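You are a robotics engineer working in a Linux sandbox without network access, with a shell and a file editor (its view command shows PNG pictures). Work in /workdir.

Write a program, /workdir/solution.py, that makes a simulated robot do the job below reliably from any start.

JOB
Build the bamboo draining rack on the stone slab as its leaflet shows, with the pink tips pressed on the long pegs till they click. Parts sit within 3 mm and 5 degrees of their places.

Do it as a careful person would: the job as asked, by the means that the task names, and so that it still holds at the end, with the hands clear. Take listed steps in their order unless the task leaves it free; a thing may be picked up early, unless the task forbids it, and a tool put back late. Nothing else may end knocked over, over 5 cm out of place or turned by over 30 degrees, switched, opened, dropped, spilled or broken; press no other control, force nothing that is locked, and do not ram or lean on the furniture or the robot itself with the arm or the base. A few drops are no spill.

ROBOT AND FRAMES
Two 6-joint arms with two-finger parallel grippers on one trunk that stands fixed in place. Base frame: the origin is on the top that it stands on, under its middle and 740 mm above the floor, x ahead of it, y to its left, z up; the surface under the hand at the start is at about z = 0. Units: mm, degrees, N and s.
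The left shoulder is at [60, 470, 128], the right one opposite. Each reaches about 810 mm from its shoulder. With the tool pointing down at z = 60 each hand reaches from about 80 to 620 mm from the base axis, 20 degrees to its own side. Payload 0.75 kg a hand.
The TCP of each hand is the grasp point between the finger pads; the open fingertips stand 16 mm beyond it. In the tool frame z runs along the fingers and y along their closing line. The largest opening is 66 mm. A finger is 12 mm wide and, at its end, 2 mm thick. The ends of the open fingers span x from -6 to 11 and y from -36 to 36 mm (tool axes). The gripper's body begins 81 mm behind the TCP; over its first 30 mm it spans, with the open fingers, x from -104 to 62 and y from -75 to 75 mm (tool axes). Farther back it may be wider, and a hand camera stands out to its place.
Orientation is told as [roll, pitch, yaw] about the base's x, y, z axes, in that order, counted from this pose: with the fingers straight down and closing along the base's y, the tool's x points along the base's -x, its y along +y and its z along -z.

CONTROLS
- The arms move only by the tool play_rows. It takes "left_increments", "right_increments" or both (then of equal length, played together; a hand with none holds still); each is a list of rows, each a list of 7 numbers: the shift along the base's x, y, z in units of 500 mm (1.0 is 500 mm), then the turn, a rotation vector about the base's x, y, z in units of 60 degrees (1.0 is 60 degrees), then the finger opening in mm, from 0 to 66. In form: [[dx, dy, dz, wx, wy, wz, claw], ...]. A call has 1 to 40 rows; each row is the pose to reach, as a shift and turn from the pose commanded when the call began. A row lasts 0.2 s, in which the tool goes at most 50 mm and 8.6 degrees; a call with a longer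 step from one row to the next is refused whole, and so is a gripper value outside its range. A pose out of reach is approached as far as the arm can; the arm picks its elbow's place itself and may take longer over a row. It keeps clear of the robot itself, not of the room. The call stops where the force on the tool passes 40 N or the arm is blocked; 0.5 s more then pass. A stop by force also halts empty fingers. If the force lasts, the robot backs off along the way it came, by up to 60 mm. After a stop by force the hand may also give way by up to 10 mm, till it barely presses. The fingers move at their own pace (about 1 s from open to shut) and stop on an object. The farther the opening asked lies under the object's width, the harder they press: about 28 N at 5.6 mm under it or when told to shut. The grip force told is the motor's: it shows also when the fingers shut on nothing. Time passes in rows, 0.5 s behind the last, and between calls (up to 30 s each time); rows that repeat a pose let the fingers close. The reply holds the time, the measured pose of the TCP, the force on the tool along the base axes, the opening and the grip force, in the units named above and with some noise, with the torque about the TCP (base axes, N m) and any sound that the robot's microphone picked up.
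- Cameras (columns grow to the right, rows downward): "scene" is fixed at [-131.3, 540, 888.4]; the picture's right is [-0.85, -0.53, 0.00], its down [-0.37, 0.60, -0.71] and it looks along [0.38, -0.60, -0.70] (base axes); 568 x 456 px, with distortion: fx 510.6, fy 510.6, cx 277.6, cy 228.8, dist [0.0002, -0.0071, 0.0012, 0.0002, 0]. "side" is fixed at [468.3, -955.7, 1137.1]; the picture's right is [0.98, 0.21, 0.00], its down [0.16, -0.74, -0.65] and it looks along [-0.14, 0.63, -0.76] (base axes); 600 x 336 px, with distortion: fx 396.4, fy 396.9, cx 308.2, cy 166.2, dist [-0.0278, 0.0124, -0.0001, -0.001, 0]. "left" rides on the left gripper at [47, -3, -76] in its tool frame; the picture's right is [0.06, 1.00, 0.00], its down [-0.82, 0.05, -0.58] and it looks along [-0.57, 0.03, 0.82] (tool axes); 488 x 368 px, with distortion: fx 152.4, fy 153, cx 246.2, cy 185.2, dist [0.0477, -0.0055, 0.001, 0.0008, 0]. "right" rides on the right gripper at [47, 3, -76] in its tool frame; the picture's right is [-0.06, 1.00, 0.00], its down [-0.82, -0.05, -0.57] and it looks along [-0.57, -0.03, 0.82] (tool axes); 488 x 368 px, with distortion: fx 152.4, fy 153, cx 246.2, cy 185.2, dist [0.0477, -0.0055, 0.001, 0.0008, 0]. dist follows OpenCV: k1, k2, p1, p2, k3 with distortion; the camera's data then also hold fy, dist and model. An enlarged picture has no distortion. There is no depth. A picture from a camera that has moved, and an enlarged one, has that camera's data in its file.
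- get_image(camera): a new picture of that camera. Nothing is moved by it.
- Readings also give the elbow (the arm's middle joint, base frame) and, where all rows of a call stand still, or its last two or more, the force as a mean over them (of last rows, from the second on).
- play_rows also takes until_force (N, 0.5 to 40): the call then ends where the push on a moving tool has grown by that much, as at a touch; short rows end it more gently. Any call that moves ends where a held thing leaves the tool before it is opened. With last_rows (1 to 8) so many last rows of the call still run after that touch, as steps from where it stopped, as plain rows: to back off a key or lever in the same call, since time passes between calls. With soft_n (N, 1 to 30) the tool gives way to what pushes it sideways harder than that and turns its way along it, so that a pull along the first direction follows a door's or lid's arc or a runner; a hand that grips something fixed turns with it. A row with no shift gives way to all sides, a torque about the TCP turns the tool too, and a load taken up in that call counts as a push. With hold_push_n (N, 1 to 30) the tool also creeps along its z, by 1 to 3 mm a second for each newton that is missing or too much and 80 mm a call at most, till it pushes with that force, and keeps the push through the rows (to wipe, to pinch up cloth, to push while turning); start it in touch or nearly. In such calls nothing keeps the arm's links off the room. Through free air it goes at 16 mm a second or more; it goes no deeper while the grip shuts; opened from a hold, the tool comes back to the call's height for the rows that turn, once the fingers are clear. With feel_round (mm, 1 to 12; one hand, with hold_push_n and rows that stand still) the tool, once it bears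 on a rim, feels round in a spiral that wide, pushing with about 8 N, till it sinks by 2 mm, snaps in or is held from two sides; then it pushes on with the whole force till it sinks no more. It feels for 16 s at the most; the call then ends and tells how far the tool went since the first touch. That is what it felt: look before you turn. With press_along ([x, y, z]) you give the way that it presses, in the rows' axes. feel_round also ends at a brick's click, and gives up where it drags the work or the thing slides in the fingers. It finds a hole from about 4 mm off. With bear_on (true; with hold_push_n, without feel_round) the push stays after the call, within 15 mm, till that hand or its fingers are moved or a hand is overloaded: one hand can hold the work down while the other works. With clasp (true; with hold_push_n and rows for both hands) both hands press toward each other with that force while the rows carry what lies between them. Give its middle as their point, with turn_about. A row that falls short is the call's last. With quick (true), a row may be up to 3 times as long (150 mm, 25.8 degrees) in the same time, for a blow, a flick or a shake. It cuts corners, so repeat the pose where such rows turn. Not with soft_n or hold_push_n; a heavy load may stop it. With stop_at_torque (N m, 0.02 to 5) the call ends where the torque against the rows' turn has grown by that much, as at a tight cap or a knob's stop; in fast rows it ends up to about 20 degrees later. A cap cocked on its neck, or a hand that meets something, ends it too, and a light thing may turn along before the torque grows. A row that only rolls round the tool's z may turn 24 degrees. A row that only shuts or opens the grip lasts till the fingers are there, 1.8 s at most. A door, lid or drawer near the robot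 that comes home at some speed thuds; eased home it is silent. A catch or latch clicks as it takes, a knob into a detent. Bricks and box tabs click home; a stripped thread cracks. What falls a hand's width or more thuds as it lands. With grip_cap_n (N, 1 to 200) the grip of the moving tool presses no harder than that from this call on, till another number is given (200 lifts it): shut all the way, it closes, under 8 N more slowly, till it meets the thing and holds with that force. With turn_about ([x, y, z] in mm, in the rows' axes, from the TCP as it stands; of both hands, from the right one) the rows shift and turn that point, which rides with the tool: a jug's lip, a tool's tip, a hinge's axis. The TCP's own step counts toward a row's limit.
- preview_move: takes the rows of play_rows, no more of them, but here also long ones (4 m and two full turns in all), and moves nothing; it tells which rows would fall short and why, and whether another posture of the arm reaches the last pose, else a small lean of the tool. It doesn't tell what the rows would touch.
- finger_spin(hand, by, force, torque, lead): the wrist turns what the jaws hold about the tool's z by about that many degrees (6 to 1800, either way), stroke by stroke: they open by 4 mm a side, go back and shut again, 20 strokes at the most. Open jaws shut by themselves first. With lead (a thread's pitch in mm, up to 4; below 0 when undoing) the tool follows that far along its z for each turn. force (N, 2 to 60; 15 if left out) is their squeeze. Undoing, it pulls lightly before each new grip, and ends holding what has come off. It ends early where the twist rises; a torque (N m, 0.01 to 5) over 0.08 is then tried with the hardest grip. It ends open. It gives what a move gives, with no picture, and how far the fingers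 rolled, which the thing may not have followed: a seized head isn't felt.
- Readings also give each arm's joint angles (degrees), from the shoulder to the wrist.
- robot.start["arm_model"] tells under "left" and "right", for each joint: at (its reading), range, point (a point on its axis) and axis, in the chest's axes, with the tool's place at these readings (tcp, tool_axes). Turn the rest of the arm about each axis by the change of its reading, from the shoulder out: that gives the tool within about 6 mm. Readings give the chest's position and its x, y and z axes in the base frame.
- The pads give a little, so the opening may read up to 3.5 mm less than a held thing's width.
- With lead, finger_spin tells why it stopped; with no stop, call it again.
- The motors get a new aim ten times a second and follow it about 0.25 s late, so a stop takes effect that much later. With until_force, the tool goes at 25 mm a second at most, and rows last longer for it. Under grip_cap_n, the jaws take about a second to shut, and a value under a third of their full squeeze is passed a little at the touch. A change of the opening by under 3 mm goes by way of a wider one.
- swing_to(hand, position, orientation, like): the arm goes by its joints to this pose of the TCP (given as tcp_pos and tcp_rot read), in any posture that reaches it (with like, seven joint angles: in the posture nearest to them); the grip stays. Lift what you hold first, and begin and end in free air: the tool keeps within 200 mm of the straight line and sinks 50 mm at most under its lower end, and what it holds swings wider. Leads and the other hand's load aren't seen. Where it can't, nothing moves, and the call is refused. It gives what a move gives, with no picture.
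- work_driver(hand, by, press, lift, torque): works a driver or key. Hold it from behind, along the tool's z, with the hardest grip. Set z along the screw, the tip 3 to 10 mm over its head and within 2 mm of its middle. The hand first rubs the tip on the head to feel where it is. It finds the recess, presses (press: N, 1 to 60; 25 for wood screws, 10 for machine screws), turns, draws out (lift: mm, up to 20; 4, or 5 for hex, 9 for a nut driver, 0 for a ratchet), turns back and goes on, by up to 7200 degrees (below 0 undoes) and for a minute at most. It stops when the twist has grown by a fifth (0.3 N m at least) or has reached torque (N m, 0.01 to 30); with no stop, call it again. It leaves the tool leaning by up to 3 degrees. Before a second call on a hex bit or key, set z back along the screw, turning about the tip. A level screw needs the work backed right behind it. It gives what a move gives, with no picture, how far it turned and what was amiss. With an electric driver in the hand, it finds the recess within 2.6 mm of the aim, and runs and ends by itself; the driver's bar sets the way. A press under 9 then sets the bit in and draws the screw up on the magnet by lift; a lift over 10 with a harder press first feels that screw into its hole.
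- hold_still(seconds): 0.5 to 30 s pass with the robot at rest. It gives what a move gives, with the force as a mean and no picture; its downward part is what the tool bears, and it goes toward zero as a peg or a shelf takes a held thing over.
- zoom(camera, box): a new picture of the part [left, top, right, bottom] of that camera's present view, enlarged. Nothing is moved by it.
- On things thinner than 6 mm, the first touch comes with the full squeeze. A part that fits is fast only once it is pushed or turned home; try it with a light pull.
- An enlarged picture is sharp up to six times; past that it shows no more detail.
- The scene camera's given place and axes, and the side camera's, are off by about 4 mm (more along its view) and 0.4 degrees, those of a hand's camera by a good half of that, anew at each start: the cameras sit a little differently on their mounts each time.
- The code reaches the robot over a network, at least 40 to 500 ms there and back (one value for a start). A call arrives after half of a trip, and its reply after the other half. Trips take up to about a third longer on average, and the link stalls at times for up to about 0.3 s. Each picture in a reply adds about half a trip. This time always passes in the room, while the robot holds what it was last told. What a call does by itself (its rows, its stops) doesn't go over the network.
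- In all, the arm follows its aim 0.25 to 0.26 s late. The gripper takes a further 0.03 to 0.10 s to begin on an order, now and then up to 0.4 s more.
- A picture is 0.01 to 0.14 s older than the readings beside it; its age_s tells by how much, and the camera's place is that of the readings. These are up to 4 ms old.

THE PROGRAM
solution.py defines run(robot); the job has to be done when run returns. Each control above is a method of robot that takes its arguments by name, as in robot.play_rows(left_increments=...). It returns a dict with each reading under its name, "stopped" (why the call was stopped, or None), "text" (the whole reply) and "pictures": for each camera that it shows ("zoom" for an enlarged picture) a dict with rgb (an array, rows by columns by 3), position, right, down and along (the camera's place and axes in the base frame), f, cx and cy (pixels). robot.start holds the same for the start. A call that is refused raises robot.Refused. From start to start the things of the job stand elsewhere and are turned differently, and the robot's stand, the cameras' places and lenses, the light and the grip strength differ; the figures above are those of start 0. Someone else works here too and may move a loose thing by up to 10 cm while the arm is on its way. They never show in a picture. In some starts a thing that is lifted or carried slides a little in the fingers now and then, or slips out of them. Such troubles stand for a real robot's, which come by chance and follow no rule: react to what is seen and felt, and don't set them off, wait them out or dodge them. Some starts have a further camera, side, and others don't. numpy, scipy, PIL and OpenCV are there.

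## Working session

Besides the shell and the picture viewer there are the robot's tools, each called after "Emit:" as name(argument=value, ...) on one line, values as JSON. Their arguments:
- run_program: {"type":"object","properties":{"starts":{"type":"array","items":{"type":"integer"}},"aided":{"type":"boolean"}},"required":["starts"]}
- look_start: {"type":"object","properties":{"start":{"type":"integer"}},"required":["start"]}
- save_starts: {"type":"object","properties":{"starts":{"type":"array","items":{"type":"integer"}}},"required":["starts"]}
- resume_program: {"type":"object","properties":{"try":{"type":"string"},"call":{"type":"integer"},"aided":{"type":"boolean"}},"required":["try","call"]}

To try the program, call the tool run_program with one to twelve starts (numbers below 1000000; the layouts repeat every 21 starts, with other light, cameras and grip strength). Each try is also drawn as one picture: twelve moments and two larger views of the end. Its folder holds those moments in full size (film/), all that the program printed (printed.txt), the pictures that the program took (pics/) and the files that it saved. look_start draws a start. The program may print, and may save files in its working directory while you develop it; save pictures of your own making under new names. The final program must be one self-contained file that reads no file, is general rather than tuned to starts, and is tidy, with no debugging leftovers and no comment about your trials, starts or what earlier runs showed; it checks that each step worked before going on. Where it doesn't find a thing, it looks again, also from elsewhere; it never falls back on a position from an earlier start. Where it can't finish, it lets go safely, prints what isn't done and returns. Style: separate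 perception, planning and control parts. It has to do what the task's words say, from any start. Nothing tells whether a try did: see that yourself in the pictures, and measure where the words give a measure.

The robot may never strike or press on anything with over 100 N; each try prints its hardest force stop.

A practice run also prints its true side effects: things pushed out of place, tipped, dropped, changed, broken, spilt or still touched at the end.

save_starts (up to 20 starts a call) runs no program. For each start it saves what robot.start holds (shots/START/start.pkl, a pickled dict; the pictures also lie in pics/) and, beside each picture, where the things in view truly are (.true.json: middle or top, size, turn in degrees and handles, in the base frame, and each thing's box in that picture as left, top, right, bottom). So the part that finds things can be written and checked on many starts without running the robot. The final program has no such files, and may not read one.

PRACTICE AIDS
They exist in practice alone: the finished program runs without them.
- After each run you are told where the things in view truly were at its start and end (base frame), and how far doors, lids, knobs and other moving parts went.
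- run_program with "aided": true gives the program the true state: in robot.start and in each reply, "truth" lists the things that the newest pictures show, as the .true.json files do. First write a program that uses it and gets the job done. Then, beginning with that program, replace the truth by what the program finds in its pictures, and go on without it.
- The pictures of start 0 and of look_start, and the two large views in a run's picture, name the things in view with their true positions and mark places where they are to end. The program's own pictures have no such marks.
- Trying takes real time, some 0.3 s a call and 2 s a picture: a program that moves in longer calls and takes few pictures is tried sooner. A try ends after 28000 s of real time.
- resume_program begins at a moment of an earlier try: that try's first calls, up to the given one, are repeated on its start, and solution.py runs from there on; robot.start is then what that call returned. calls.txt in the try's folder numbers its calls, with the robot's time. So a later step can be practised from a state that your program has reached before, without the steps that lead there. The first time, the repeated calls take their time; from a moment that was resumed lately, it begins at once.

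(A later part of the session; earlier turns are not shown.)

View /tmp/m1.png

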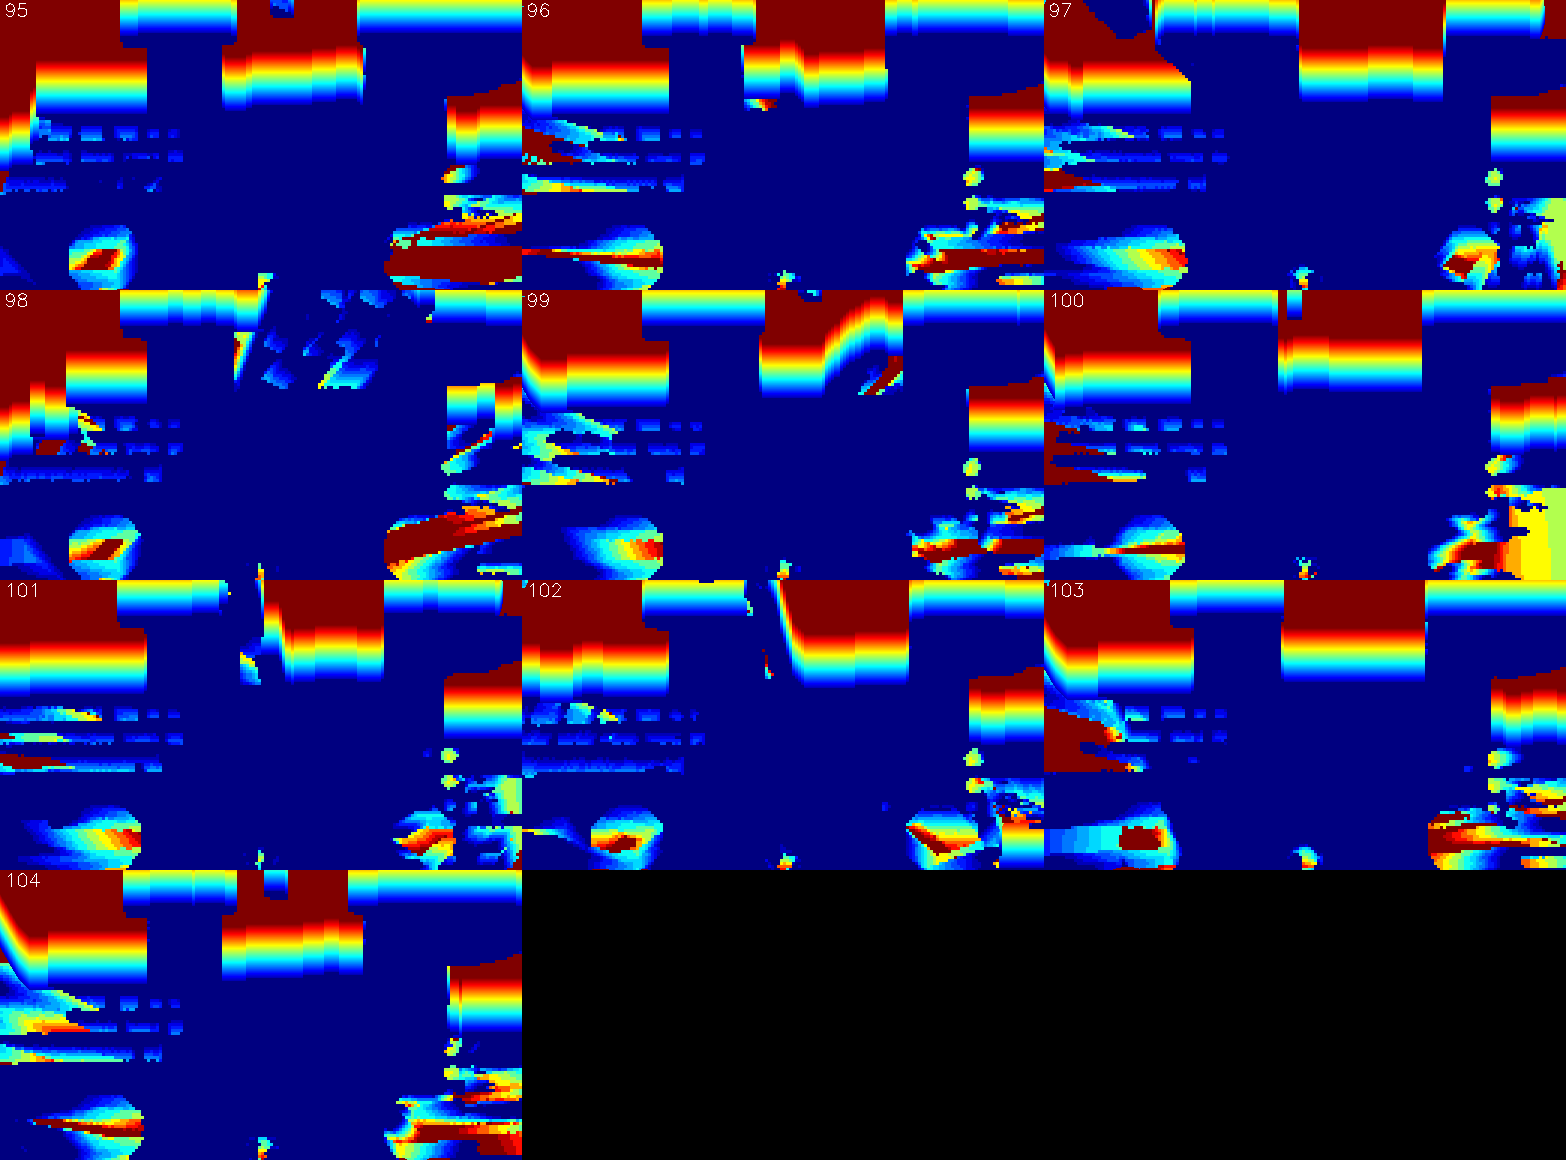

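View /tmp/m.png

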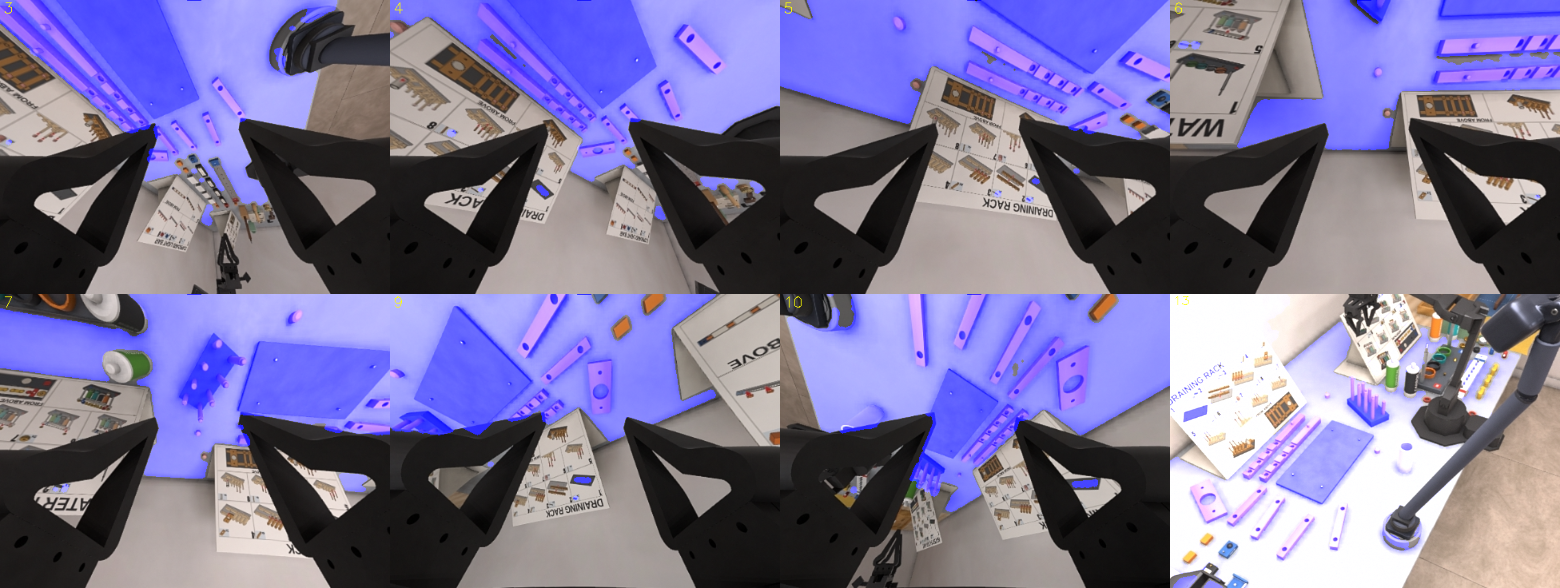

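```bash
cd /workdir; cmp solution.py dev/sol_043.py && echo same; wc -l src/* solution.py; ls runs | tail -15; ls /tmp/*.py
```

```text
same
    85 src/00_math.py
   240 src/10_shapes.py
   169 src/20_edges.py
    72 src/30_chain.py
   259 src/40_belief.py
   159 src/50_eyes.py
   264 src/55_find.py
   118 src/56_search.py
   179 src/57_scene.py
    52 src/58_seats.py
    91 src/60_room.py
   298 src/65_grasps.py
   180 src/70_arm.py
   507 src/80_job.py
  2673 solution.py
  5346 total
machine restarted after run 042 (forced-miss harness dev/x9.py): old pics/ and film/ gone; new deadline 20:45
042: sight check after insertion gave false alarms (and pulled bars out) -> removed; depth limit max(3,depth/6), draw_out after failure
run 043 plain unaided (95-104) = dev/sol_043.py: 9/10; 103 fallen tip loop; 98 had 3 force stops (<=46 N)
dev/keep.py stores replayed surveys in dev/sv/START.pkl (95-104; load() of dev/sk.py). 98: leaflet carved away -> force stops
042_start22
042_start23
042_start31
042_start89
042_start94
043_start100
043_start101
043_start102
043_start103
043_start104
043_start95
043_start96
043_start97
043_start98
043_start99
/tmp/a.py
/tmp/alias.py
/tmp/b.py
/tmp/c.py
/tmp/c0.py
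/tmp/c5.py
/tmp/cv.py
/tmp/cw.py
/tmp/e.py
/tmp/e1.py
/tmp/e10.py
/tmp/e2.py
/tmp/e3.py
/tmp/e4.py
/tmp/e5.py
/tmp/e6.py
/tmp/e7.py
/tmp/e8.py
/tmp/e9.py
/tmp/mem.py
/tmp/p.py
/tmp/pl.py
/tmp/r.py
/tmp/r74.py
/tmp/r76.py
/tmp/r89.py
/tmp/r94.py
/tmp/r94b.py
/tmp/r98.py
/tmp/rh.py
/tmp/rl.py
/tmp/s.py
/tmp/s1.py
/tmp/s2.py
/tmp/s3.py
/tmp/s4.py
/tmp/s5.py
/tmp/s6.py
/tmp/s7.py
/tmp/s8.py
/tmp/s9.py
/tmp/sol_keep.py
/tmp/t.py
/tmp/t1.py
/tmp/t10.py
/tmp/t11.py
/tmp/t12.py
/tmp/t13.py
/tmp/t2.py
/tmp/t3.py
/tmp/t4.py
/tmp/t5.py
/tmp/t6.py
/tmp/t68.py
/tmp/t7.py
/tmp/t8.py
/tmp/t9.py
/tmp/x7.py
```

```bash
cd /workdir; cat src/55_find.py
```

```text
# ======================================================================== perception: finding things

CELL, CORNER, CELLS = 3.0, np.array([-240.0, -780.0]), (360, 522)
LEAFLET_SLOPE = 1.5
GRID = np.moveaxis(np.mgrid[:CELLS[0], :CELLS[1]], 0, -1) * CELL + CORNER


def cells_of(points):
    index = np.clip(np.rint((points[..., :2] - CORNER) / CELL).astype(int), 0, np.array(CELLS) - 1)
    return index[..., 0], index[..., 1]


def ramp(value, start, end):
    return np.clip((value - start) / (end - start), 0, 1)


def disc(radius):
    return cv2.getStructuringElement(cv2.MORPH_ELLIPSE, (2 * int(radius) + 1,) * 2)


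def box_points(low, high, step):
    """Points on the faces of a box."""
    axes = [np.linspace(a, b, int(np.ceil((b - a) / gap)) + 1) for a, b, gap in zip(low, high, np.broadcast_to(step, 3))]
    grid = np.stack(np.meshgrid(*axes), -1).reshape(-1, 3)
    return grid[np.any(((grid == low) | (grid == high)) & (np.array(high) > low), 1)]


def column(x, y, radius, low, high):
    angles = np.arange(12) * 30 * DEG
    return np.array([(x + radius * np.cos(a), y + radius * np.sin(a), z) for a in angles for z in (low, high)])


def solids_of(thing):
    """A thing as convex pieces, each given by its corners in the base frame."""
    pieces = [box_points(low, high, 1e3) for low, high in thing.shape.boxes]
    pieces += [column(x, y, max(r0, r1), z0, z1) for x, y, r0, z0, r1, z1, _ in thing.shape.cones]
    return [carry(thing.pose(), piece) for piece in pieces]


def height_map(solids):
    heights = np.zeros(CELLS, np.float32)
    for corners in sorted(solids, key=lambda corners: corners[:, 2].max()):
        outline = np.rint(16 * (corners[:, 1::-1] - CORNER[::-1]) / CELL).astype(np.int32)
        cv2.fillConvexPoly(heights, cv2.convexHull(outline), float(corners[:, 2].max()), cv2.LINE_8, 4)
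    return heights


class View:
    """A picture kept with its eye, and sorted into materials by its hues against the table's."""

    def __init__(self, eye, picture, table=None):
        self.eye, self.picture, self.stance = eye, picture, eye.stance()
        self.table = self.table_tone() if table is None else table
        level, warm, green = np.moveaxis(picture.tones - self.table, -1, 0)
        plain = ramp(np.abs(green), 0.07, 0.04)
        self.level = np.where(warm < 0.25, level, np.nan)
        materials = {
            TABLE: ramp(np.abs(warm), 0.065, 0.045) * plain * ramp(level, -0.4, -0.3),
            STONE: ramp(np.abs(warm), 0.12, 0.07) * plain * ramp(level, -0.6, -0.45),
            BAMBOO: ramp(warm, 0.25, 0.45) * ramp(warm, 1.25, 1.1) * ramp(green, -0.03, 0.02) * ramp(green, 0.35, 0.25),
            PINK: ramp(warm, 0.08, 0.18) * ramp(warm, 0.75, 0.6) * ramp(green + 0.15 * warm, -0.005, -0.04) * ramp(level, -0.5, -0.35),
            WHITE: ramp(warm, 0.035, 0.075) * ramp(warm, 0.35, 0.25) * plain * ramp(level, -0.6, -0.45),
            GREEN: ramp(level, -0.12, -0.24) * ramp(green - 0.15 * warm, 0.02, 0.06) * ramp(np.abs(warm), 0.3, 0.15)}
        self.materials = {material: share.astype(np.float16) for material, share in materials.items()}

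    def table_tone(self):
        """The table is the coolest of the large, light surfaces."""
        picture = self.picture
        spots = np.mgrid[0:560:8, -480:480:8, 0:1].reshape(3, -1).T
        pixels, shown = self.pixels(spots)
        pixels = np.rint(pixels[shown]).astype(int)
        tones = picture.tones[pixels[:, 1], pixels[:, 0]] if shown.sum() > 60 else picture.tones[picture.hidden == 0]
        tones = tones[tones[:, 0] > np.percentile(tones[:, 0], 70) - 0.3]
        return np.median(tones[np.abs(tones[:, 1] - np.percentile(tones[:, 1], 30)) < 0.03], 0)

    def camera(self):
        return self.eye.camera_at(self.stance)

    def pixels(self, points):
        seen = carry(inverse(self.camera()), points)
        pixels = self.picture.project(seen)
        return pixels, self.picture.shows(pixels) & (seen[..., 2] > 10)

    def layer(self, image, height):
        """An image laid on a level plane over the grid; NaN where it shows that plane badly or not at all."""
        points = np.dstack([GRID, np.full(CELLS, height)])
        pixels, shown = self.pixels(points)
        sight = self.camera()[:3, 3] - points
        distance = np.linalg.norm(sight, axis=-1)
        shown &= (sight[..., 2] > 0.45 * distance) & (distance < 4.2 * self.picture.focal[0])
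        return np.where(shown, Picture.sample(image.astype(np.float32), pixels), np.nan)

    def silhouettes(self, things):
        """Where known things are in the picture: the distance to their far side, and where their material shows."""
        camera, depth = self.camera(), np.zeros(self.picture.hidden.shape, np.float32)
        borne_out = np.zeros(depth.shape, np.uint8)
        for thing in things:
            own = np.zeros_like(depth)
            for solid in solids_of(thing):
                seen = carry(inverse(camera), solid)
                if seen[:, 2].min() > 10:
                    outline = np.rint(np.clip(self.picture.project(seen), -3000, 3000)).astype(np.int32)
                    cv2.fillConvexPoly(own, cv2.convexHull(outline), float(np.linalg.norm(seen, axis=1).max() + 20))
            borne_out |= (own > 0) & (self.materials[thing.shape.material] > 0.4)
            depth = np.maximum(depth, own)
        return cv2.dilate(depth, disc(4)), cv2.dilate(borne_out, disc(4))

    def agreement(self, things, thing):
        """The share of a thing's pixels that have its material, and how like its expected shading they are."""
        camera, picture = self.camera(), self.picture
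        corners = self.pixels(carry(thing.pose(), box_points(thing.shape.low, thing.shape.high, 40)))[0]
        low, high = np.clip(corners.min(0), 0, picture.size - 1), np.clip(corners.max(0), 0, picture.size - 1)
        step = max(1, np.sqrt(np.prod(high - low) / 5000))
        pixels = np.rint(np.mgrid[low[0]:high[0] + 0.1:step, low[1]:high[1] + 0.1:step].reshape(2, -1).T).astype(int)
        rays = picture.rays(pixels) @ camera[:3, :3].T
        _, owner, _, tones = trace([(other.shape, other.pose()) for other in things], camera[:3, 3], rays)
        own = (owner == things.index(thing)) & picture.shows(pixels)
        if own.sum() < 12:
            return None
        x, y = pixels[own].T
        expected, actual = (level - level.mean() for level in (tones[own, 0], picture.tones[y, x, 0]))
        return float(self.materials[thing.shape.material][y, x].mean()), float(unit(expected) @ unit(actual))


def known_mean(values, axis, default):
    """The mean of the values that aren't NaN, and their share."""
    known = np.isfinite(values)
    count = known.sum(axis)
    return np.where(count > 0, np.where(known, values, 0).sum(axis) / np.maximum(count, 1), default), known.mean(axis)


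def fused(views, pick, height):
    return known_mean(np.array([view.layer(pick(view), height) for view in views]), 0, np.nan)[0]


def peaks(scores, spots, least, apart, most=8):
    """Indices of the best scores, no two of whose spots lie close together."""
    found = []
    for index in np.argsort(-scores)[:2000]:
        if scores[index] < least or len(found) == most:
            break
        if all(np.linalg.norm(spots[index] - spots[other]) > apart for other in found):
            found.append(index)
    return found


def patch(xs, ys):
    return np.array([(x, y) for x in xs for y in ys], float)


def sweep(layer, spots, groups, step):
    """For each yaw in steps of degrees, the layer's values at each group of points laid on each spot."""
    flat_layer, origin = np.pad(layer, 60, constant_values=np.nan).astype(np.float32), np.array(cells_of(spots)).T + 60
    for yaw in np.arange(0, 180, step) * DEG:
        offsets = [np.rint(group @ turn(UP * yaw)[:2, :2].T / CELL).astype(int) @ (flat_layer.shape[1], 1) for group in groups]
        yield yaw, [flat_layer.ravel()[(origin @ (flat_layer.shape[1], 1))[:, None] + offset] for offset in offsets]


def best_poses(results, spots, least, apart):
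    yaws, scores = (np.array(values) for values in zip(*results))
    return [flat(*spots[i], 0, yaws[scores[:, i].argmax()]) for i in peaks(scores.max(0), spots, least, apart)]


def find_blocks(views, region, material, length, width, height, hole=0.0):
    """Likely poses of a block of one material."""
    def shade(view):
        return np.where(view.materials[BAMBOO] > 0.3, np.nan, view.materials[GREEN]) if material == GREEN else view.materials[material]

    layer = fused(views, shade, 0.7 * height)
    near = cv2.dilate((layer > 0.6).astype(np.uint8), disc(hole / CELL + 2 * (hole > 0))) > 0
    spots = GRID[::2, ::2][(near & region)[::2, ::2]]
    if not len(spots):
        return []
    along, across = np.linspace(-1, 1, 13) * (length / 2 - 7), np.linspace(-1, 1, 2 + 2 * (width > 30)) * max(width / 2 - 7, 2)
    inner, gap = patch(along, across), 6 + 0.35 * height
    groups = [inner[np.linalg.norm(inner, axis=1) >= hole + 3 * (hole > 0)]]
    groups += [patch(side * (length / 2 + gap + np.array([0, 4])), across) for side in (-1, 1)]
    groups += [patch(along, [side * (width / 2 + gap)]) for side in (-1, 1)] + [patch((-7, 7), (-7, 7))]
    results = []
    for yaw, values in sweep(layer, spots, groups, 3 if length > 200 else 5):
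        inside, seen = known_mean(values[0], 1, 0)
        outside = [known_mean(group, 1, 0.3 if material == GREEN else 1)[0] for group in values[1:]]
        spill = 0.5 * np.maximum(outside[0], outside[1]) + 0.25 * (outside[2] + outside[3]) + 0.4 * outside[4] * (hole > 0)
        results.append((yaw, inside - spill - 0.8 * np.maximum((0.6 if material == GREEN else 0.95) - seen, 0)))
    return best_poses(results, spots, 0.55, 22)


def find_slabs(views, region):
    """Likely poses of a rectangle that is darker than the table all round."""
    layer = fused(views, lambda view: view.level, SLAB_TOP)
    stony = cv2.blur(np.nan_to_num(fused(views, lambda view: view.materials[STONE], SLAB_TOP), nan=0.7), (41, 41))
    spots = GRID[::3, ::3][((stony > 0.45) & region & np.isfinite(layer))[::3, ::3]]
    if not len(spots):
        return []
    groups = [group for side in (-1, 1) for gap in (-9, 14)
              for group in (patch(np.linspace(-140, 140, 7), [side * (80 + gap)]), patch([side * (160 + gap)], np.linspace(-60, 60, 4)))]
    results = []
    for yaw, values in sweep(layer, spots, groups, 5):
        steps = [values[i + 2] - values[i] for i in (0, 1, 4, 5)]
        sides = np.array([np.nan_to_num(np.where(step > 0.42, 0, np.clip(step / 0.1, -1, 1)), nan=0.3).mean(1) for step in steps])
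        results.append((yaw, 0.6 * sides.mean(0) + 0.4 * sides.min(0)))
    return best_poses(results, spots, 0.4, 40)[:3]


def smoothed(layer, radius):
    kernel = disc(radius / CELL).astype(np.float32)
    return cv2.filter2D(np.nan_to_num(layer).astype(np.float32), -1, kernel / kernel.sum())


def find_tips(views, region):
    layer = fused(views, lambda view: view.materials[PINK], TIP_HEIGHT / 2)
    scores = (1.4 * smoothed(layer, 7) - 1.5 * smoothed(layer, 27))[region]
    return [flat(*GRID[region][i]) for i in peaks(scores, GRID[region], 0.45, 15)]


def find_cups(views, region):
    layers = [fused(views, lambda view: view.materials[WHITE], height) for height in (15, 55, 100)]
    inner = np.array([smoothed(layer, CUP_RADIUS - 2) for layer in layers])
    outer = np.array([smoothed(layer, 2.5 * CUP_RADIUS) for layer in layers])
    scores = (0.5 * (inner.min(0) + inner.mean(0)) - 0.8 * outer.mean(0))[region]
    return [flat(*GRID[region][i]) for i in peaks(scores, GRID[region], 0.15, 25, 6)]


def find(kind, views, region):
    """Likely poses, best first, of a kind of thing that stands on the table within a region of the grid."""
    if kind in ("slab", "tip", "cup"):
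        return {"slab": find_slabs, "tip": find_tips, "cup": find_cups}[kind](views, region)
    if kind.endswith("peg"):
        return []
    shape = SHAPES[kind]
    length, width, _ = shape.high - shape.low
    return find_blocks(views, region, shape.material, length, width, shape.boxes[:, 1, 2].max(), 22.4 * (kind == "plate"))


def carve(views, things):
    """The height of what is neither table nor a known thing: space that no view sees through."""
    levels = np.r_[8:100:12, 110:290:20]
    points = np.stack(np.broadcast_arrays(*np.moveaxis(GRID[1::3, 1::3, None], -1, 0), levels), -1).reshape(-1, len(levels), 3)
    free, blocked = np.zeros(points.shape[:2], bool), np.zeros(points.shape[:2], bool)
    for view in views:
        depth, borne_out = view.silhouettes(things)
        bare = cv2.medianBlur((view.materials[TABLE] > 0.5).astype(np.uint8), 3)
        bare = cv2.erode(cv2.morphologyEx(borne_out | bare, cv2.MORPH_OPEN, disc(4)), disc(1))
        pixels, shown = view.pixels(points)
        x, y = np.moveaxis(np.clip(np.rint(pixels), 0, view.picture.size - 1).astype(int), -1, 0)
        behind = (depth[y, x] > 0) & (np.linalg.norm(points - view.camera()[:3, 3], axis=-1) > depth[y, x])
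        free |= shown & (bare[y, x] > 0) & ~behind
        blocked |= shown & (bare[y, x] == 0) & (depth[y, x] == 0)
    standing = np.logical_and.accumulate(blocked & ~free, axis=1).sum(1)
    heights = np.r_[0, levels + np.gradient(levels) / 2][standing].reshape(CELLS[0] // 3, -1)
    return lean_leaflets(np.kron(heights, np.ones((3, 3))), views)


def lean_leaflets(heights, views):
    """Views from the front can't see through the space over a sheet that leans back; this clears it."""
    paper = smoothed(fused(views, lambda view: view.materials[WHITE], 10), 75) > 0.3
    solid = cv2.morphologyEx((heights > 0).astype(np.uint8), cv2.MORPH_CLOSE, np.ones((1, 13), np.uint8))
    solid &= cv2.dilate(paper.astype(np.uint8), disc(45 / CELL))
    sheet = cv2.morphologyEx(solid, cv2.MORPH_OPEN, np.ones((25, 45), np.uint8))
    sheet = (cv2.dilate(sheet, np.ones((13, 7), np.uint8)) & solid) > 0
    count = np.cumsum(sheet, 0)
    behind = (count - np.maximum.accumulate(np.where(sheet, 0, count), 0)) * CELL
    return np.where(sheet, np.minimum(10 + LEAFLET_SLOPE * behind, 260), heights).astype(np.float32)
```

```bash
cd /workdir; cat src/56_search.py src/57_scene.py src/58_seats.py
```

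```text
# ======================================================================== perception: a part that fell

def laid(shape):
    """The pose that puts a part's middle at the origin and its long axis along x."""
    return pose(rotation=turn((0, 90 * DEG * shape.round, 0))) @ pose(-shape.middle)


def squared(shape, frame, direction):
    """A part's pose, turned about its middle till its nearest face or its round side looks in a direction."""
    local = direction @ frame[:3, :3]
    nearest = np.abs(local) == np.abs(local).max()
    normal = unit(local * ((1, 1, 0) if shape.round and not nearest[2] else nearest))
    swing = Rotation.align_vectors(direction, frame[:3, :3] @ normal)[0].as_matrix()
    return pose(carry(frame, shape.middle), swing @ frame[:3, :3]) @ pose(-shape.middle)


def rested(shape, frame):
    """The pose in which a part rests on the table, if the given one is much like it; else None."""
    rest = squared(shape, frame, UP)
    rest[2, 3] += shape.size[np.argmax(np.abs(rest[2, :3]))] / 2 - carry(rest, shape.middle)[2]
    corners = box_points(shape.low, shape.high, 1e3)
    return rest if np.abs(carry(rest, corners) - carry(frame, corners))[:, 2].max() < 7 else None


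def lookalikes(kind, frame):
    """The poses in which a part has much the same outline as when it lies along the x axis of a frame."""
    if kind == "tip":
        frame = pose(frame[:3, 3])
        turns = [turn(UP * yaw * DEG) for yaw in range(0, 360, 30)] + [turn((0, pitch * DEG, 0)) for pitch in (-90, 90)]
    else:
        turns = [turn(UP * yaw * DEG) @ turn((roll * DEG, 0, 0))
                 for yaw in ((0, 180) if kind in ("rail", "long peg", "cup") else (0,))
                 for roll in ((0, 90, 180, 270) if kind in ("rail", "bar") else (0,))]
    return [frame @ pose(rotation=rotation) @ laid(SHAPES[kind]) for rotation in turns]


def spigot_lead(view, frame):
    """By how many millimetres a view shows more of a long peg's thin end at its top than at its foot."""
    axis = carry(frame, np.arange(-14, LONG_PEG + 15)[:, None] * UP)
    across = unit(np.cross(frame[:3, 2], axis - view.camera()[:3, 3]))
    pixels, shown = view.pixels(axis[:, None] + np.arange(-9, 9.1, 0.5)[:, None] * across[:, None])
    widths = Picture.sample(view.materials[BAMBOO].astype(np.float32), pixels).sum(1)
    thin = (np.abs(widths / max(np.median(widths), 1) - 0.66) < 0.17) & shown.all(1)
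    return int(thin[-30:].sum()) - int(thin[:30].sum())


class Search:
    """Finds a part that may lie anyhow, by where views show its material and the known things don't explain it."""

    LEVELS = np.arange(5, 72, 6)

    def __init__(self, scene, thing):
        self.belief, self.thing, self.maps = scene.belief, thing, {}
        self.clutter = cv2.dilate(np.where(WORKTOP, scene.strangers, 1).astype(np.float32), disc(2))
        solids = [solid for other in self.belief.things if other is not thing for solid in solids_of(other)]
        self.ground = cv2.erode(height_map(solids), disc(1))
        half = np.abs(laid(thing.shape)[:3, :3] @ thing.shape.size) / 2 - 1
        self.length, self.body = half[0], box_points(-half, half, (half[0] / 8 + 3, min(half[1], 15), half[2]))
        if thing.shape.round:
            self.body[:, 1:] *= half[1] / np.maximum(np.linalg.norm(self.body[:, 1:], axis=1, keepdims=True), half[1])

    def stopped(self, eye, rays):
        """Which rays meet things that stood there all along, or pass beside the table."""
        heights = np.arange(0, eye[2], 14)
        points = eye[:2] + rays[:, None, :2] * ((heights - eye[2]) / np.minimum(rays[:, 2:], -0.01))[..., None]
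        return np.any(self.clutter[cells_of(points)] > heights, 1)

    def maps_of(self, view):
        """For each pixel, the distance of the known things and how much it speaks for the part or against it."""
        if view not in self.maps:
            camera, material, (width, height) = view.camera(), self.thing.shape.material, view.picture.size
            pixels = np.moveaxis(np.mgrid[0.5:height:2, 0.5:width:2], 0, -1)[..., ::-1]
            placed = [(other.shape, other.pose()) for other in self.belief.things if other is not self.thing]
            rays = view.picture.rays(pixels) @ camera[:3, :3].T
            depth, owner, expected, _ = trace(placed, camera[:3, 3], rays)
            depth, explained = (cv2.resize(image.reshape(pixels.shape[:2]).astype(np.float32), None, fx=2, fy=2, interpolation=cv2.INTER_NEAREST)
                                for image in (depth, (expected == material) | ((owner < 0) & self.stopped(camera[:3, 3], rays))))
            share = view.materials[material].astype(np.float32)
            explained = cv2.dilate(explained, disc(1 + view.picture.focal[0] / 250))[:height, :width]
            self.maps[view] = depth, share * (1 - 0.9 * explained) - 1.3 * (1 - share)
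        return self.maps[view]

    def gain(self, views, points):
        total = np.zeros(points.shape[:-1])
        for view in views:
            depth, gain = self.maps_of(view)
            pixels, shown = view.pixels(points)
            x, y = np.moveaxis(np.clip(np.rint(pixels), 0, view.picture.size - 1).astype(int), -1, 0)
            total += gain[y, x] * (shown & (np.linalg.norm(points - view.camera()[:3, 3], axis=-1) < depth[y, x]))
        return total

    def grow(self, views, seed):
        """The score and the frame of the best way to lay the part through a point."""
        random, count = self.belief.random, 2400
        pitches = np.where(random.random(count) < 0.5, 0, np.minimum(random.uniform(0, 115 if self.thing.shape.round else 50, count), 90))
        angles = np.c_[random.uniform(-np.pi, np.pi, count), -pitches * DEG, np.zeros(count)]
        along = Rotation.from_euler("ZYX", angles).apply((self.length, 0, 0)) * random.uniform(-1, 1, (count, 1))
        trials = np.c_[seed + along + random.normal(size=(count, 3)) * (3, 3, 6), angles]
        scale = np.r_[1, 1, 1, 1 / self.length, 1 / self.length, 0 if self.thing.shape.round else 1 / 30]
        for width in (10, 8, 6, 4, 3, 3, 2, 2, 1.5, 1, 0.7):
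            points = np.swapaxes(Rotation.from_euler("ZYX", trials[:, 3:]).as_matrix() @ self.body.T + trials[:, :3, None], 1, 2)
            gaps = np.min(points[..., 2] - self.ground[cells_of(points)], 1)
            scores = (self.gain(views, points).mean(1) - np.minimum(np.abs(gaps - 1), 8 - gaps.clip(None, 0) / 4) / 15
                      - 0.1 * np.abs(np.sin(2 * trials[:, 4:])).sum(1))
            best = trials[np.argsort(-scores)[:15]]
            trials = np.vstack([best, np.repeat(best, 20, 0) + random.normal(size=(300, 6)) * random.random((300, 6)) ** 2 * 1.5 * width * scale])
        return scores.max(), pose(best[0, :3], Rotation.from_euler("ZYX", best[0, 3:]).as_matrix())

    def frames(self, views, region):
        """Likely frames, best first, along whose x axis the part lies within a region of the grid."""
        inside = (region & (self.clutter < 15))[::2, ::2]
        seeds = np.array([np.c_[GRID[::2, ::2][inside], np.full(inside.sum(), level)] for level in self.LEVELS])
        volume = np.zeros(inside.shape + (len(self.LEVELS),), np.float32)
        volume[inside] = self.gain(views, seeds).T
        gains = (volume - 0.8 * cv2.blur(np.maximum(volume, 0), (19, 19)) - self.LEVELS / 1000)[inside].T.ravel()
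        found = [self.grow(views, seeds.reshape(-1, 3)[i]) for i in peaks(gains, seeds.reshape(-1, 3), 0.4, 45, 4)]
        return [frame for score, frame in sorted(found, key=lambda pair: -pair[0]) if score > 0]

# ======================================================================== perception: the scene

COUNTS = {"slab": 1, "rail": 2, "plate": 1, "bar": 4, "holder": 1, "cup": 1, "tip": 4}
LARGE, SMALL = ("slab", "rail", "plate", "bar", "holder"), ("cup", "tip")
REPEATS = {"rail": [flat(count * NOTCHES[2], 0, 0, spin) for spin in (0, np.pi) for count in (0, -2, -1, 1, 2)],
           "holder": [flat(count * HOLDER_PITCH, 0) for count in (0, -2, -1, 1, 2)]}
UNSEEN_HEIGHT = 245
NOWHERE = flat(-3000, 0, 0, -np.pi / 2)
WORKTOP = np.all((GRID > (-50, -640)) & (GRID < (740, 480)), -1)


def around(frame, radius):
    """Points that span a patch round a pose."""
    return frame[:3, 3] + radius * np.vstack([np.eye(3)[:2], -np.eye(3)[:2]])


def sliding(thing, shift, angle):
    """The doubt of a thing that may have slid and turned on what bears it, and the frame in which that is given."""
    spins_unseen = thing.shape.round and abs(thing.pose()[2, 2]) > 0.99
    return spread((shift, shift, 0.01), (0.01, 0.01, 0.01 if spins_unseen else angle)), pose(thing.middle())


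class Scene:
    """What is known of the table, and the ways to learn more."""

    def __init__(self, belief, shoulders):
        self.belief, self.beyond_robot = belief, np.linalg.norm(GRID, axis=-1) > 75
        for shoulder in shoulders:
            self.beyond_robot &= np.linalg.norm(GRID - shoulder[:2], axis=-1) > 160
        self.strangers = np.full(CELLS, UNSEEN_HEIGHT, np.float32)

    def clutter(self):
        """The heights of what is neither a known thing nor the robot."""
        return self.strangers * self.beyond_robot

    def of_kind(self, kind):
        return [thing for thing in self.belief.things if thing.kind == kind]

    def loose(self, kind):
        return [thing for thing in self.of_kind(kind) if not thing.built]

    def family(self, root):
        """A thing with all that stands on it."""
        return [root] + [member for thing in self.belief.things if thing.parent is root for member in self.family(thing)]

    def missing(self, kinds):
        return [kind for kind in kinds if len(self.of_kind(kind)) < COUNTS[kind]]

    def lay(self, thing, parent, frame, shift, angle):
        """Puts a thing at a pose from which it may have slid by about a shift and turned by about an angle."""
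        self.belief.put(thing, parent, frame, np.zeros(6))
        self.belief.loosen(thing, *sliding(thing, shift, angle))

    def look(self, eye, points=None):
        """Fits one picture, enlarged round the points if any are given; returns the support of the things in it."""
        picture = eye.shot(None if points is None else eye.box_round(points, 3))
        return eye.observe(picture, self.belief.things)

    def check(self, eye, thing, points=None):
        """Like look, with more care for one thing: it is also tried alone, and not trusted if a repeat of its pattern fits better."""
        picture = eye.shot(None if points is None else eye.box_round(points, 3))
        support = eye.observe(picture, self.belief.things)
        if support.get(thing, 1) < FAINT:
            support |= eye.observe(picture, [thing])
        before, marks = self.belief.snapshot(), []
        for repeat in REPEATS.get(thing.kind, []) * (thing.parent is None):
            thing.value = thing.value @ repeat
            self.belief.loosen(thing, *sliding(thing, 1.5, 0.5))
            found = eye.observe(picture, self.family(thing))
            marks.append((found.get(thing, 0) + np.mean(list(found.values()) or [0])) / 2)
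            self.belief.restore(before)
        if marks and max(marks) > max(0.75, marks[0] + 0.08):
            support |= dict.fromkeys(self.family(thing), 0)
        return support

    def view(self, eye, picture=None):
        """Fits a whole picture and keeps it for finding things."""
        picture = picture or eye.shot()
        eye.observe(picture, self.belief.things)
        return View(eye, picture)

    def close_view(self, view, spot, radius):
        """An enlarged view of the space round a spot, taken from where the given view was."""
        eye = view.eye
        return View(eye, eye.shot(eye.box_round(spot + box_points(-np.ones(3), np.ones(3), 2) * radius, 5)), view.table)

    def create(self, kind):
        """A new thing, not yet placed; a holder comes with its pegs."""
        thing = self.belief.add(Thing(kind, NOWHERE), np.zeros(6))
        if kind == "holder":
            for peg, hole in zip(["long peg"] * 4 + ["short peg"] * 4, HOLDER_HOLES):
                self.belief.add(Thing(peg, hole, thing), spread((0.7, 0.7, 0.1), (0.8, 0.8, 0.01)))
        return thing

    def taken(self, frame, root):
        """Whether another thing stands where this one is proposed."""
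        for other in self.belief.things:
            if other.parent is None and other is not root:
                inside = carry(inverse(other.pose()), frame[:3, 3])[:2]
                if np.all(np.abs(inside) < other.shape.high[:2] + 4) and (other.kind != "slab" or root.kind == "holder"):
                    return True
        return False

    def suppose(self, thing, frame):
        """Puts a part that fell at a pose that was found by its rough outline."""
        rest, angle = rested(thing.shape, frame), 14 if thing.kind == "tip" else 3
        if rest is not None:
            return self.lay(thing, None, rest, 3, angle)
        sigma = spread(2, (angle, angle, 0.01) if thing.shape.round else (6, 2, 2))
        return self.belief.put(thing, None, frame, sigma, frame @ pose(thing.shape.middle))

    def merit(self, root, frame, views, fallen):
        """Puts a thing at a pose and fits it to the views that show it best; returns how well they bear it out."""
        if fallen:
            self.suppose(root, frame)
        else:
            self.lay(root, None, frame, 60, 15)
        family, marks = self.family(root), []

        def showing(view):
            shown = view.pixels(carry(frame, box_points(root.shape.low, root.shape.high, 25)))[1]
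            return shown.mean() ** 4 * view.picture.focal[0] / np.linalg.norm(view.camera()[:3, 3] - frame[:3, 3])

        for rank, view in enumerate(sorted(views, key=showing, reverse=True)[:3]):
            with view.eye.back_at(view.stance):
                if rank == 0 and not fallen:
                    self.belief.tie(root, view.eye.node, 6, 3)
                support = view.eye.observe(view.picture, family)
            matches = {thing: view.agreement(self.belief.things, thing) for thing in support}
            if matches.get(root):
                values = [support[thing] * min(1, match[0] / 0.8) for thing, match in matches.items() if match]
                marks.append(((support[root] * min(1, matches[root][0] / 0.8) + np.mean(values)) / 2, matches[root][1]))
        return np.mean(marks, 0) if marks else np.zeros(2)

    def adopt(self, root, frames, views, fallen=False):
        """Gives a thing the best of several poses, if the views bear that out."""
        def trial(frame):
            merit, shading = self.merit(root, frame, views, fallen)
            trials.append((merit + 0.5 * shading * (fallen or root.kind == "rail"), merit, root.pose(), self.belief.snapshot()))
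            self.belief.restore(before)

        def best():
            return max(trials, key=lambda result: result[0])

        before, trials = self.belief.snapshot(), []
        for start in frames:
            trial(start)
        if root.kind in REPEATS and best()[1] > 0.4:
            trial(best()[2] @ flat(0, 0, 0, np.pi))
        _, mark, _, state = best()
        self.belief.restore(state if mark > 0.55 else before)
        return mark > 0.55

    def locate(self, root, frames, views_of):
        """Tries likely poses on the table for a thing, either way round if that matters; True once one is borne out."""
        while frames:
            frame = frames.pop(0)
            spins = (0, np.pi) if root.kind in REPEATS else (np.pi * (frame[:3, 0] @ root.pose()[:3, 0] < 0),)
            if not self.taken(frame, root) and self.adopt(root, [frame @ flat(0, 0, 0, spin) for spin in spins], views_of(frame)):
                return True
        return False

    def discover(self, kinds, views, views_of=None):
        """Adds the things of these kinds that the views show and that aren't known yet."""
        for kind in self.missing(kinds):
            frames = find(kind, views, WORKTOP)
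            while frames and self.missing([kind]):
                thing = self.create(kind)
                if not self.locate(thing, frames, views_of or (lambda frame: views)):
                    for member in self.family(thing):
                        self.belief.remove(member)

    def review(self, views):
        """With the cameras now calibrated by first guesses, finds the large things anew in all views together."""
        for thing in list(self.belief.things):
            self.belief.remove(thing)
        self.belief.cov *= 2
        self.discover(LARGE, views)

# ======================================================================== planning: the leaflet

STEPS = {"rail": 2, "bar": 4, "plate": 1, "long peg": 4, "tip": 4, "short peg": 4, "cup": 1}
TIP_SEAT = LONG_PEG - SPIGOT + 1.2


class Seat:
    """Where a part belongs, as a pose on another thing or on the table, and how deep it goes in after its first touch."""

    def __init__(self, kind, base, frame, depth):
        self.kind, self.base, self.frame, self.depth, self.part = kind, base, frame, depth, None
        reach = {"rail": PIN_X, "bar": GAUGE, "plate": GAUGE}.get(kind, 0)
        self.keys = np.array([(-reach, 0, 0), (reach, 0, 0)])

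    def pose(self):
        return self.frame if self.base is None else self.base.pose() @ self.frame

    def spun(self, spin):
        return Seat(self.kind, self.base, self.frame @ flat(0, 0, 0, spin), self.depth)

    def way(self, thing, aside=(0, 0)):
        """The tool's pose, by the height left to go, that brings a held part down into the seat or a little aside of it."""
        return lambda height: flat(*aside, height) @ self.pose() @ inverse(thing.value)

    def miss(self, thing):
        """How far the part's mating points lie beside and above their places."""
        off = carry(inverse(self.pose()) @ thing.pose(), self.keys) - self.keys
        return np.linalg.norm(off[:, :2], axis=1).max(), off[:, 2].max()


def empty_holes(kind, holder, scene):
    pegs = scene.family(holder)[1:]
    return [Seat(kind, holder, hole, HOLDER_TOP - HOLDER_FLOOR) for hole in HOLDER_HOLES
            if all(np.linalg.norm((peg.value - hole)[:3, 3]) > 10 for peg in pegs)]


def seats_for(kind, scene):
    slab, rail_top = scene.of_kind("slab")[0], SLAB_TOP + RAIL_HEIGHT
    bar_foot = SLAB_TOP + NOTCH_FLOOR - BAR_LAP
    if kind == "rail":
        return [Seat(kind, slab, flat(0, y, SLAB_TOP), PIN_HEIGHT) for y in (-GAUGE, GAUGE)]
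    if kind == "bar":
        return [Seat(kind, slab, flat(x, 0, bar_foot, np.pi / 2), rail_top - bar_foot) for x in NOTCHES]
    if kind == "plate":
        return [Seat(kind, slab, flat(DOWEL_X, 0, rail_top, np.pi / 2), DOWEL_HEIGHT)]
    if kind == "tip":
        return [Seat(kind, peg, flat(0, 0, TIP_SEAT), LONG_PEG - TIP_SEAT) for peg in scene.of_kind("long peg") if peg.built]
    if kind == "cup":
        return [Seat(kind, slab, flat(DOWEL_X, 0, SLAB_TOP), RAIL_HEIGHT + PLATE_HEIGHT)]
    return [Seat(kind, slab, flat(x, y, PEG_FOOT), bar_foot + BAR_HEIGHT - PEG_FOOT)
            for x in (NOTCHES[:2] if kind == "long peg" else NOTCHES[2:]) for y in (-GAUGE, GAUGE)]
```

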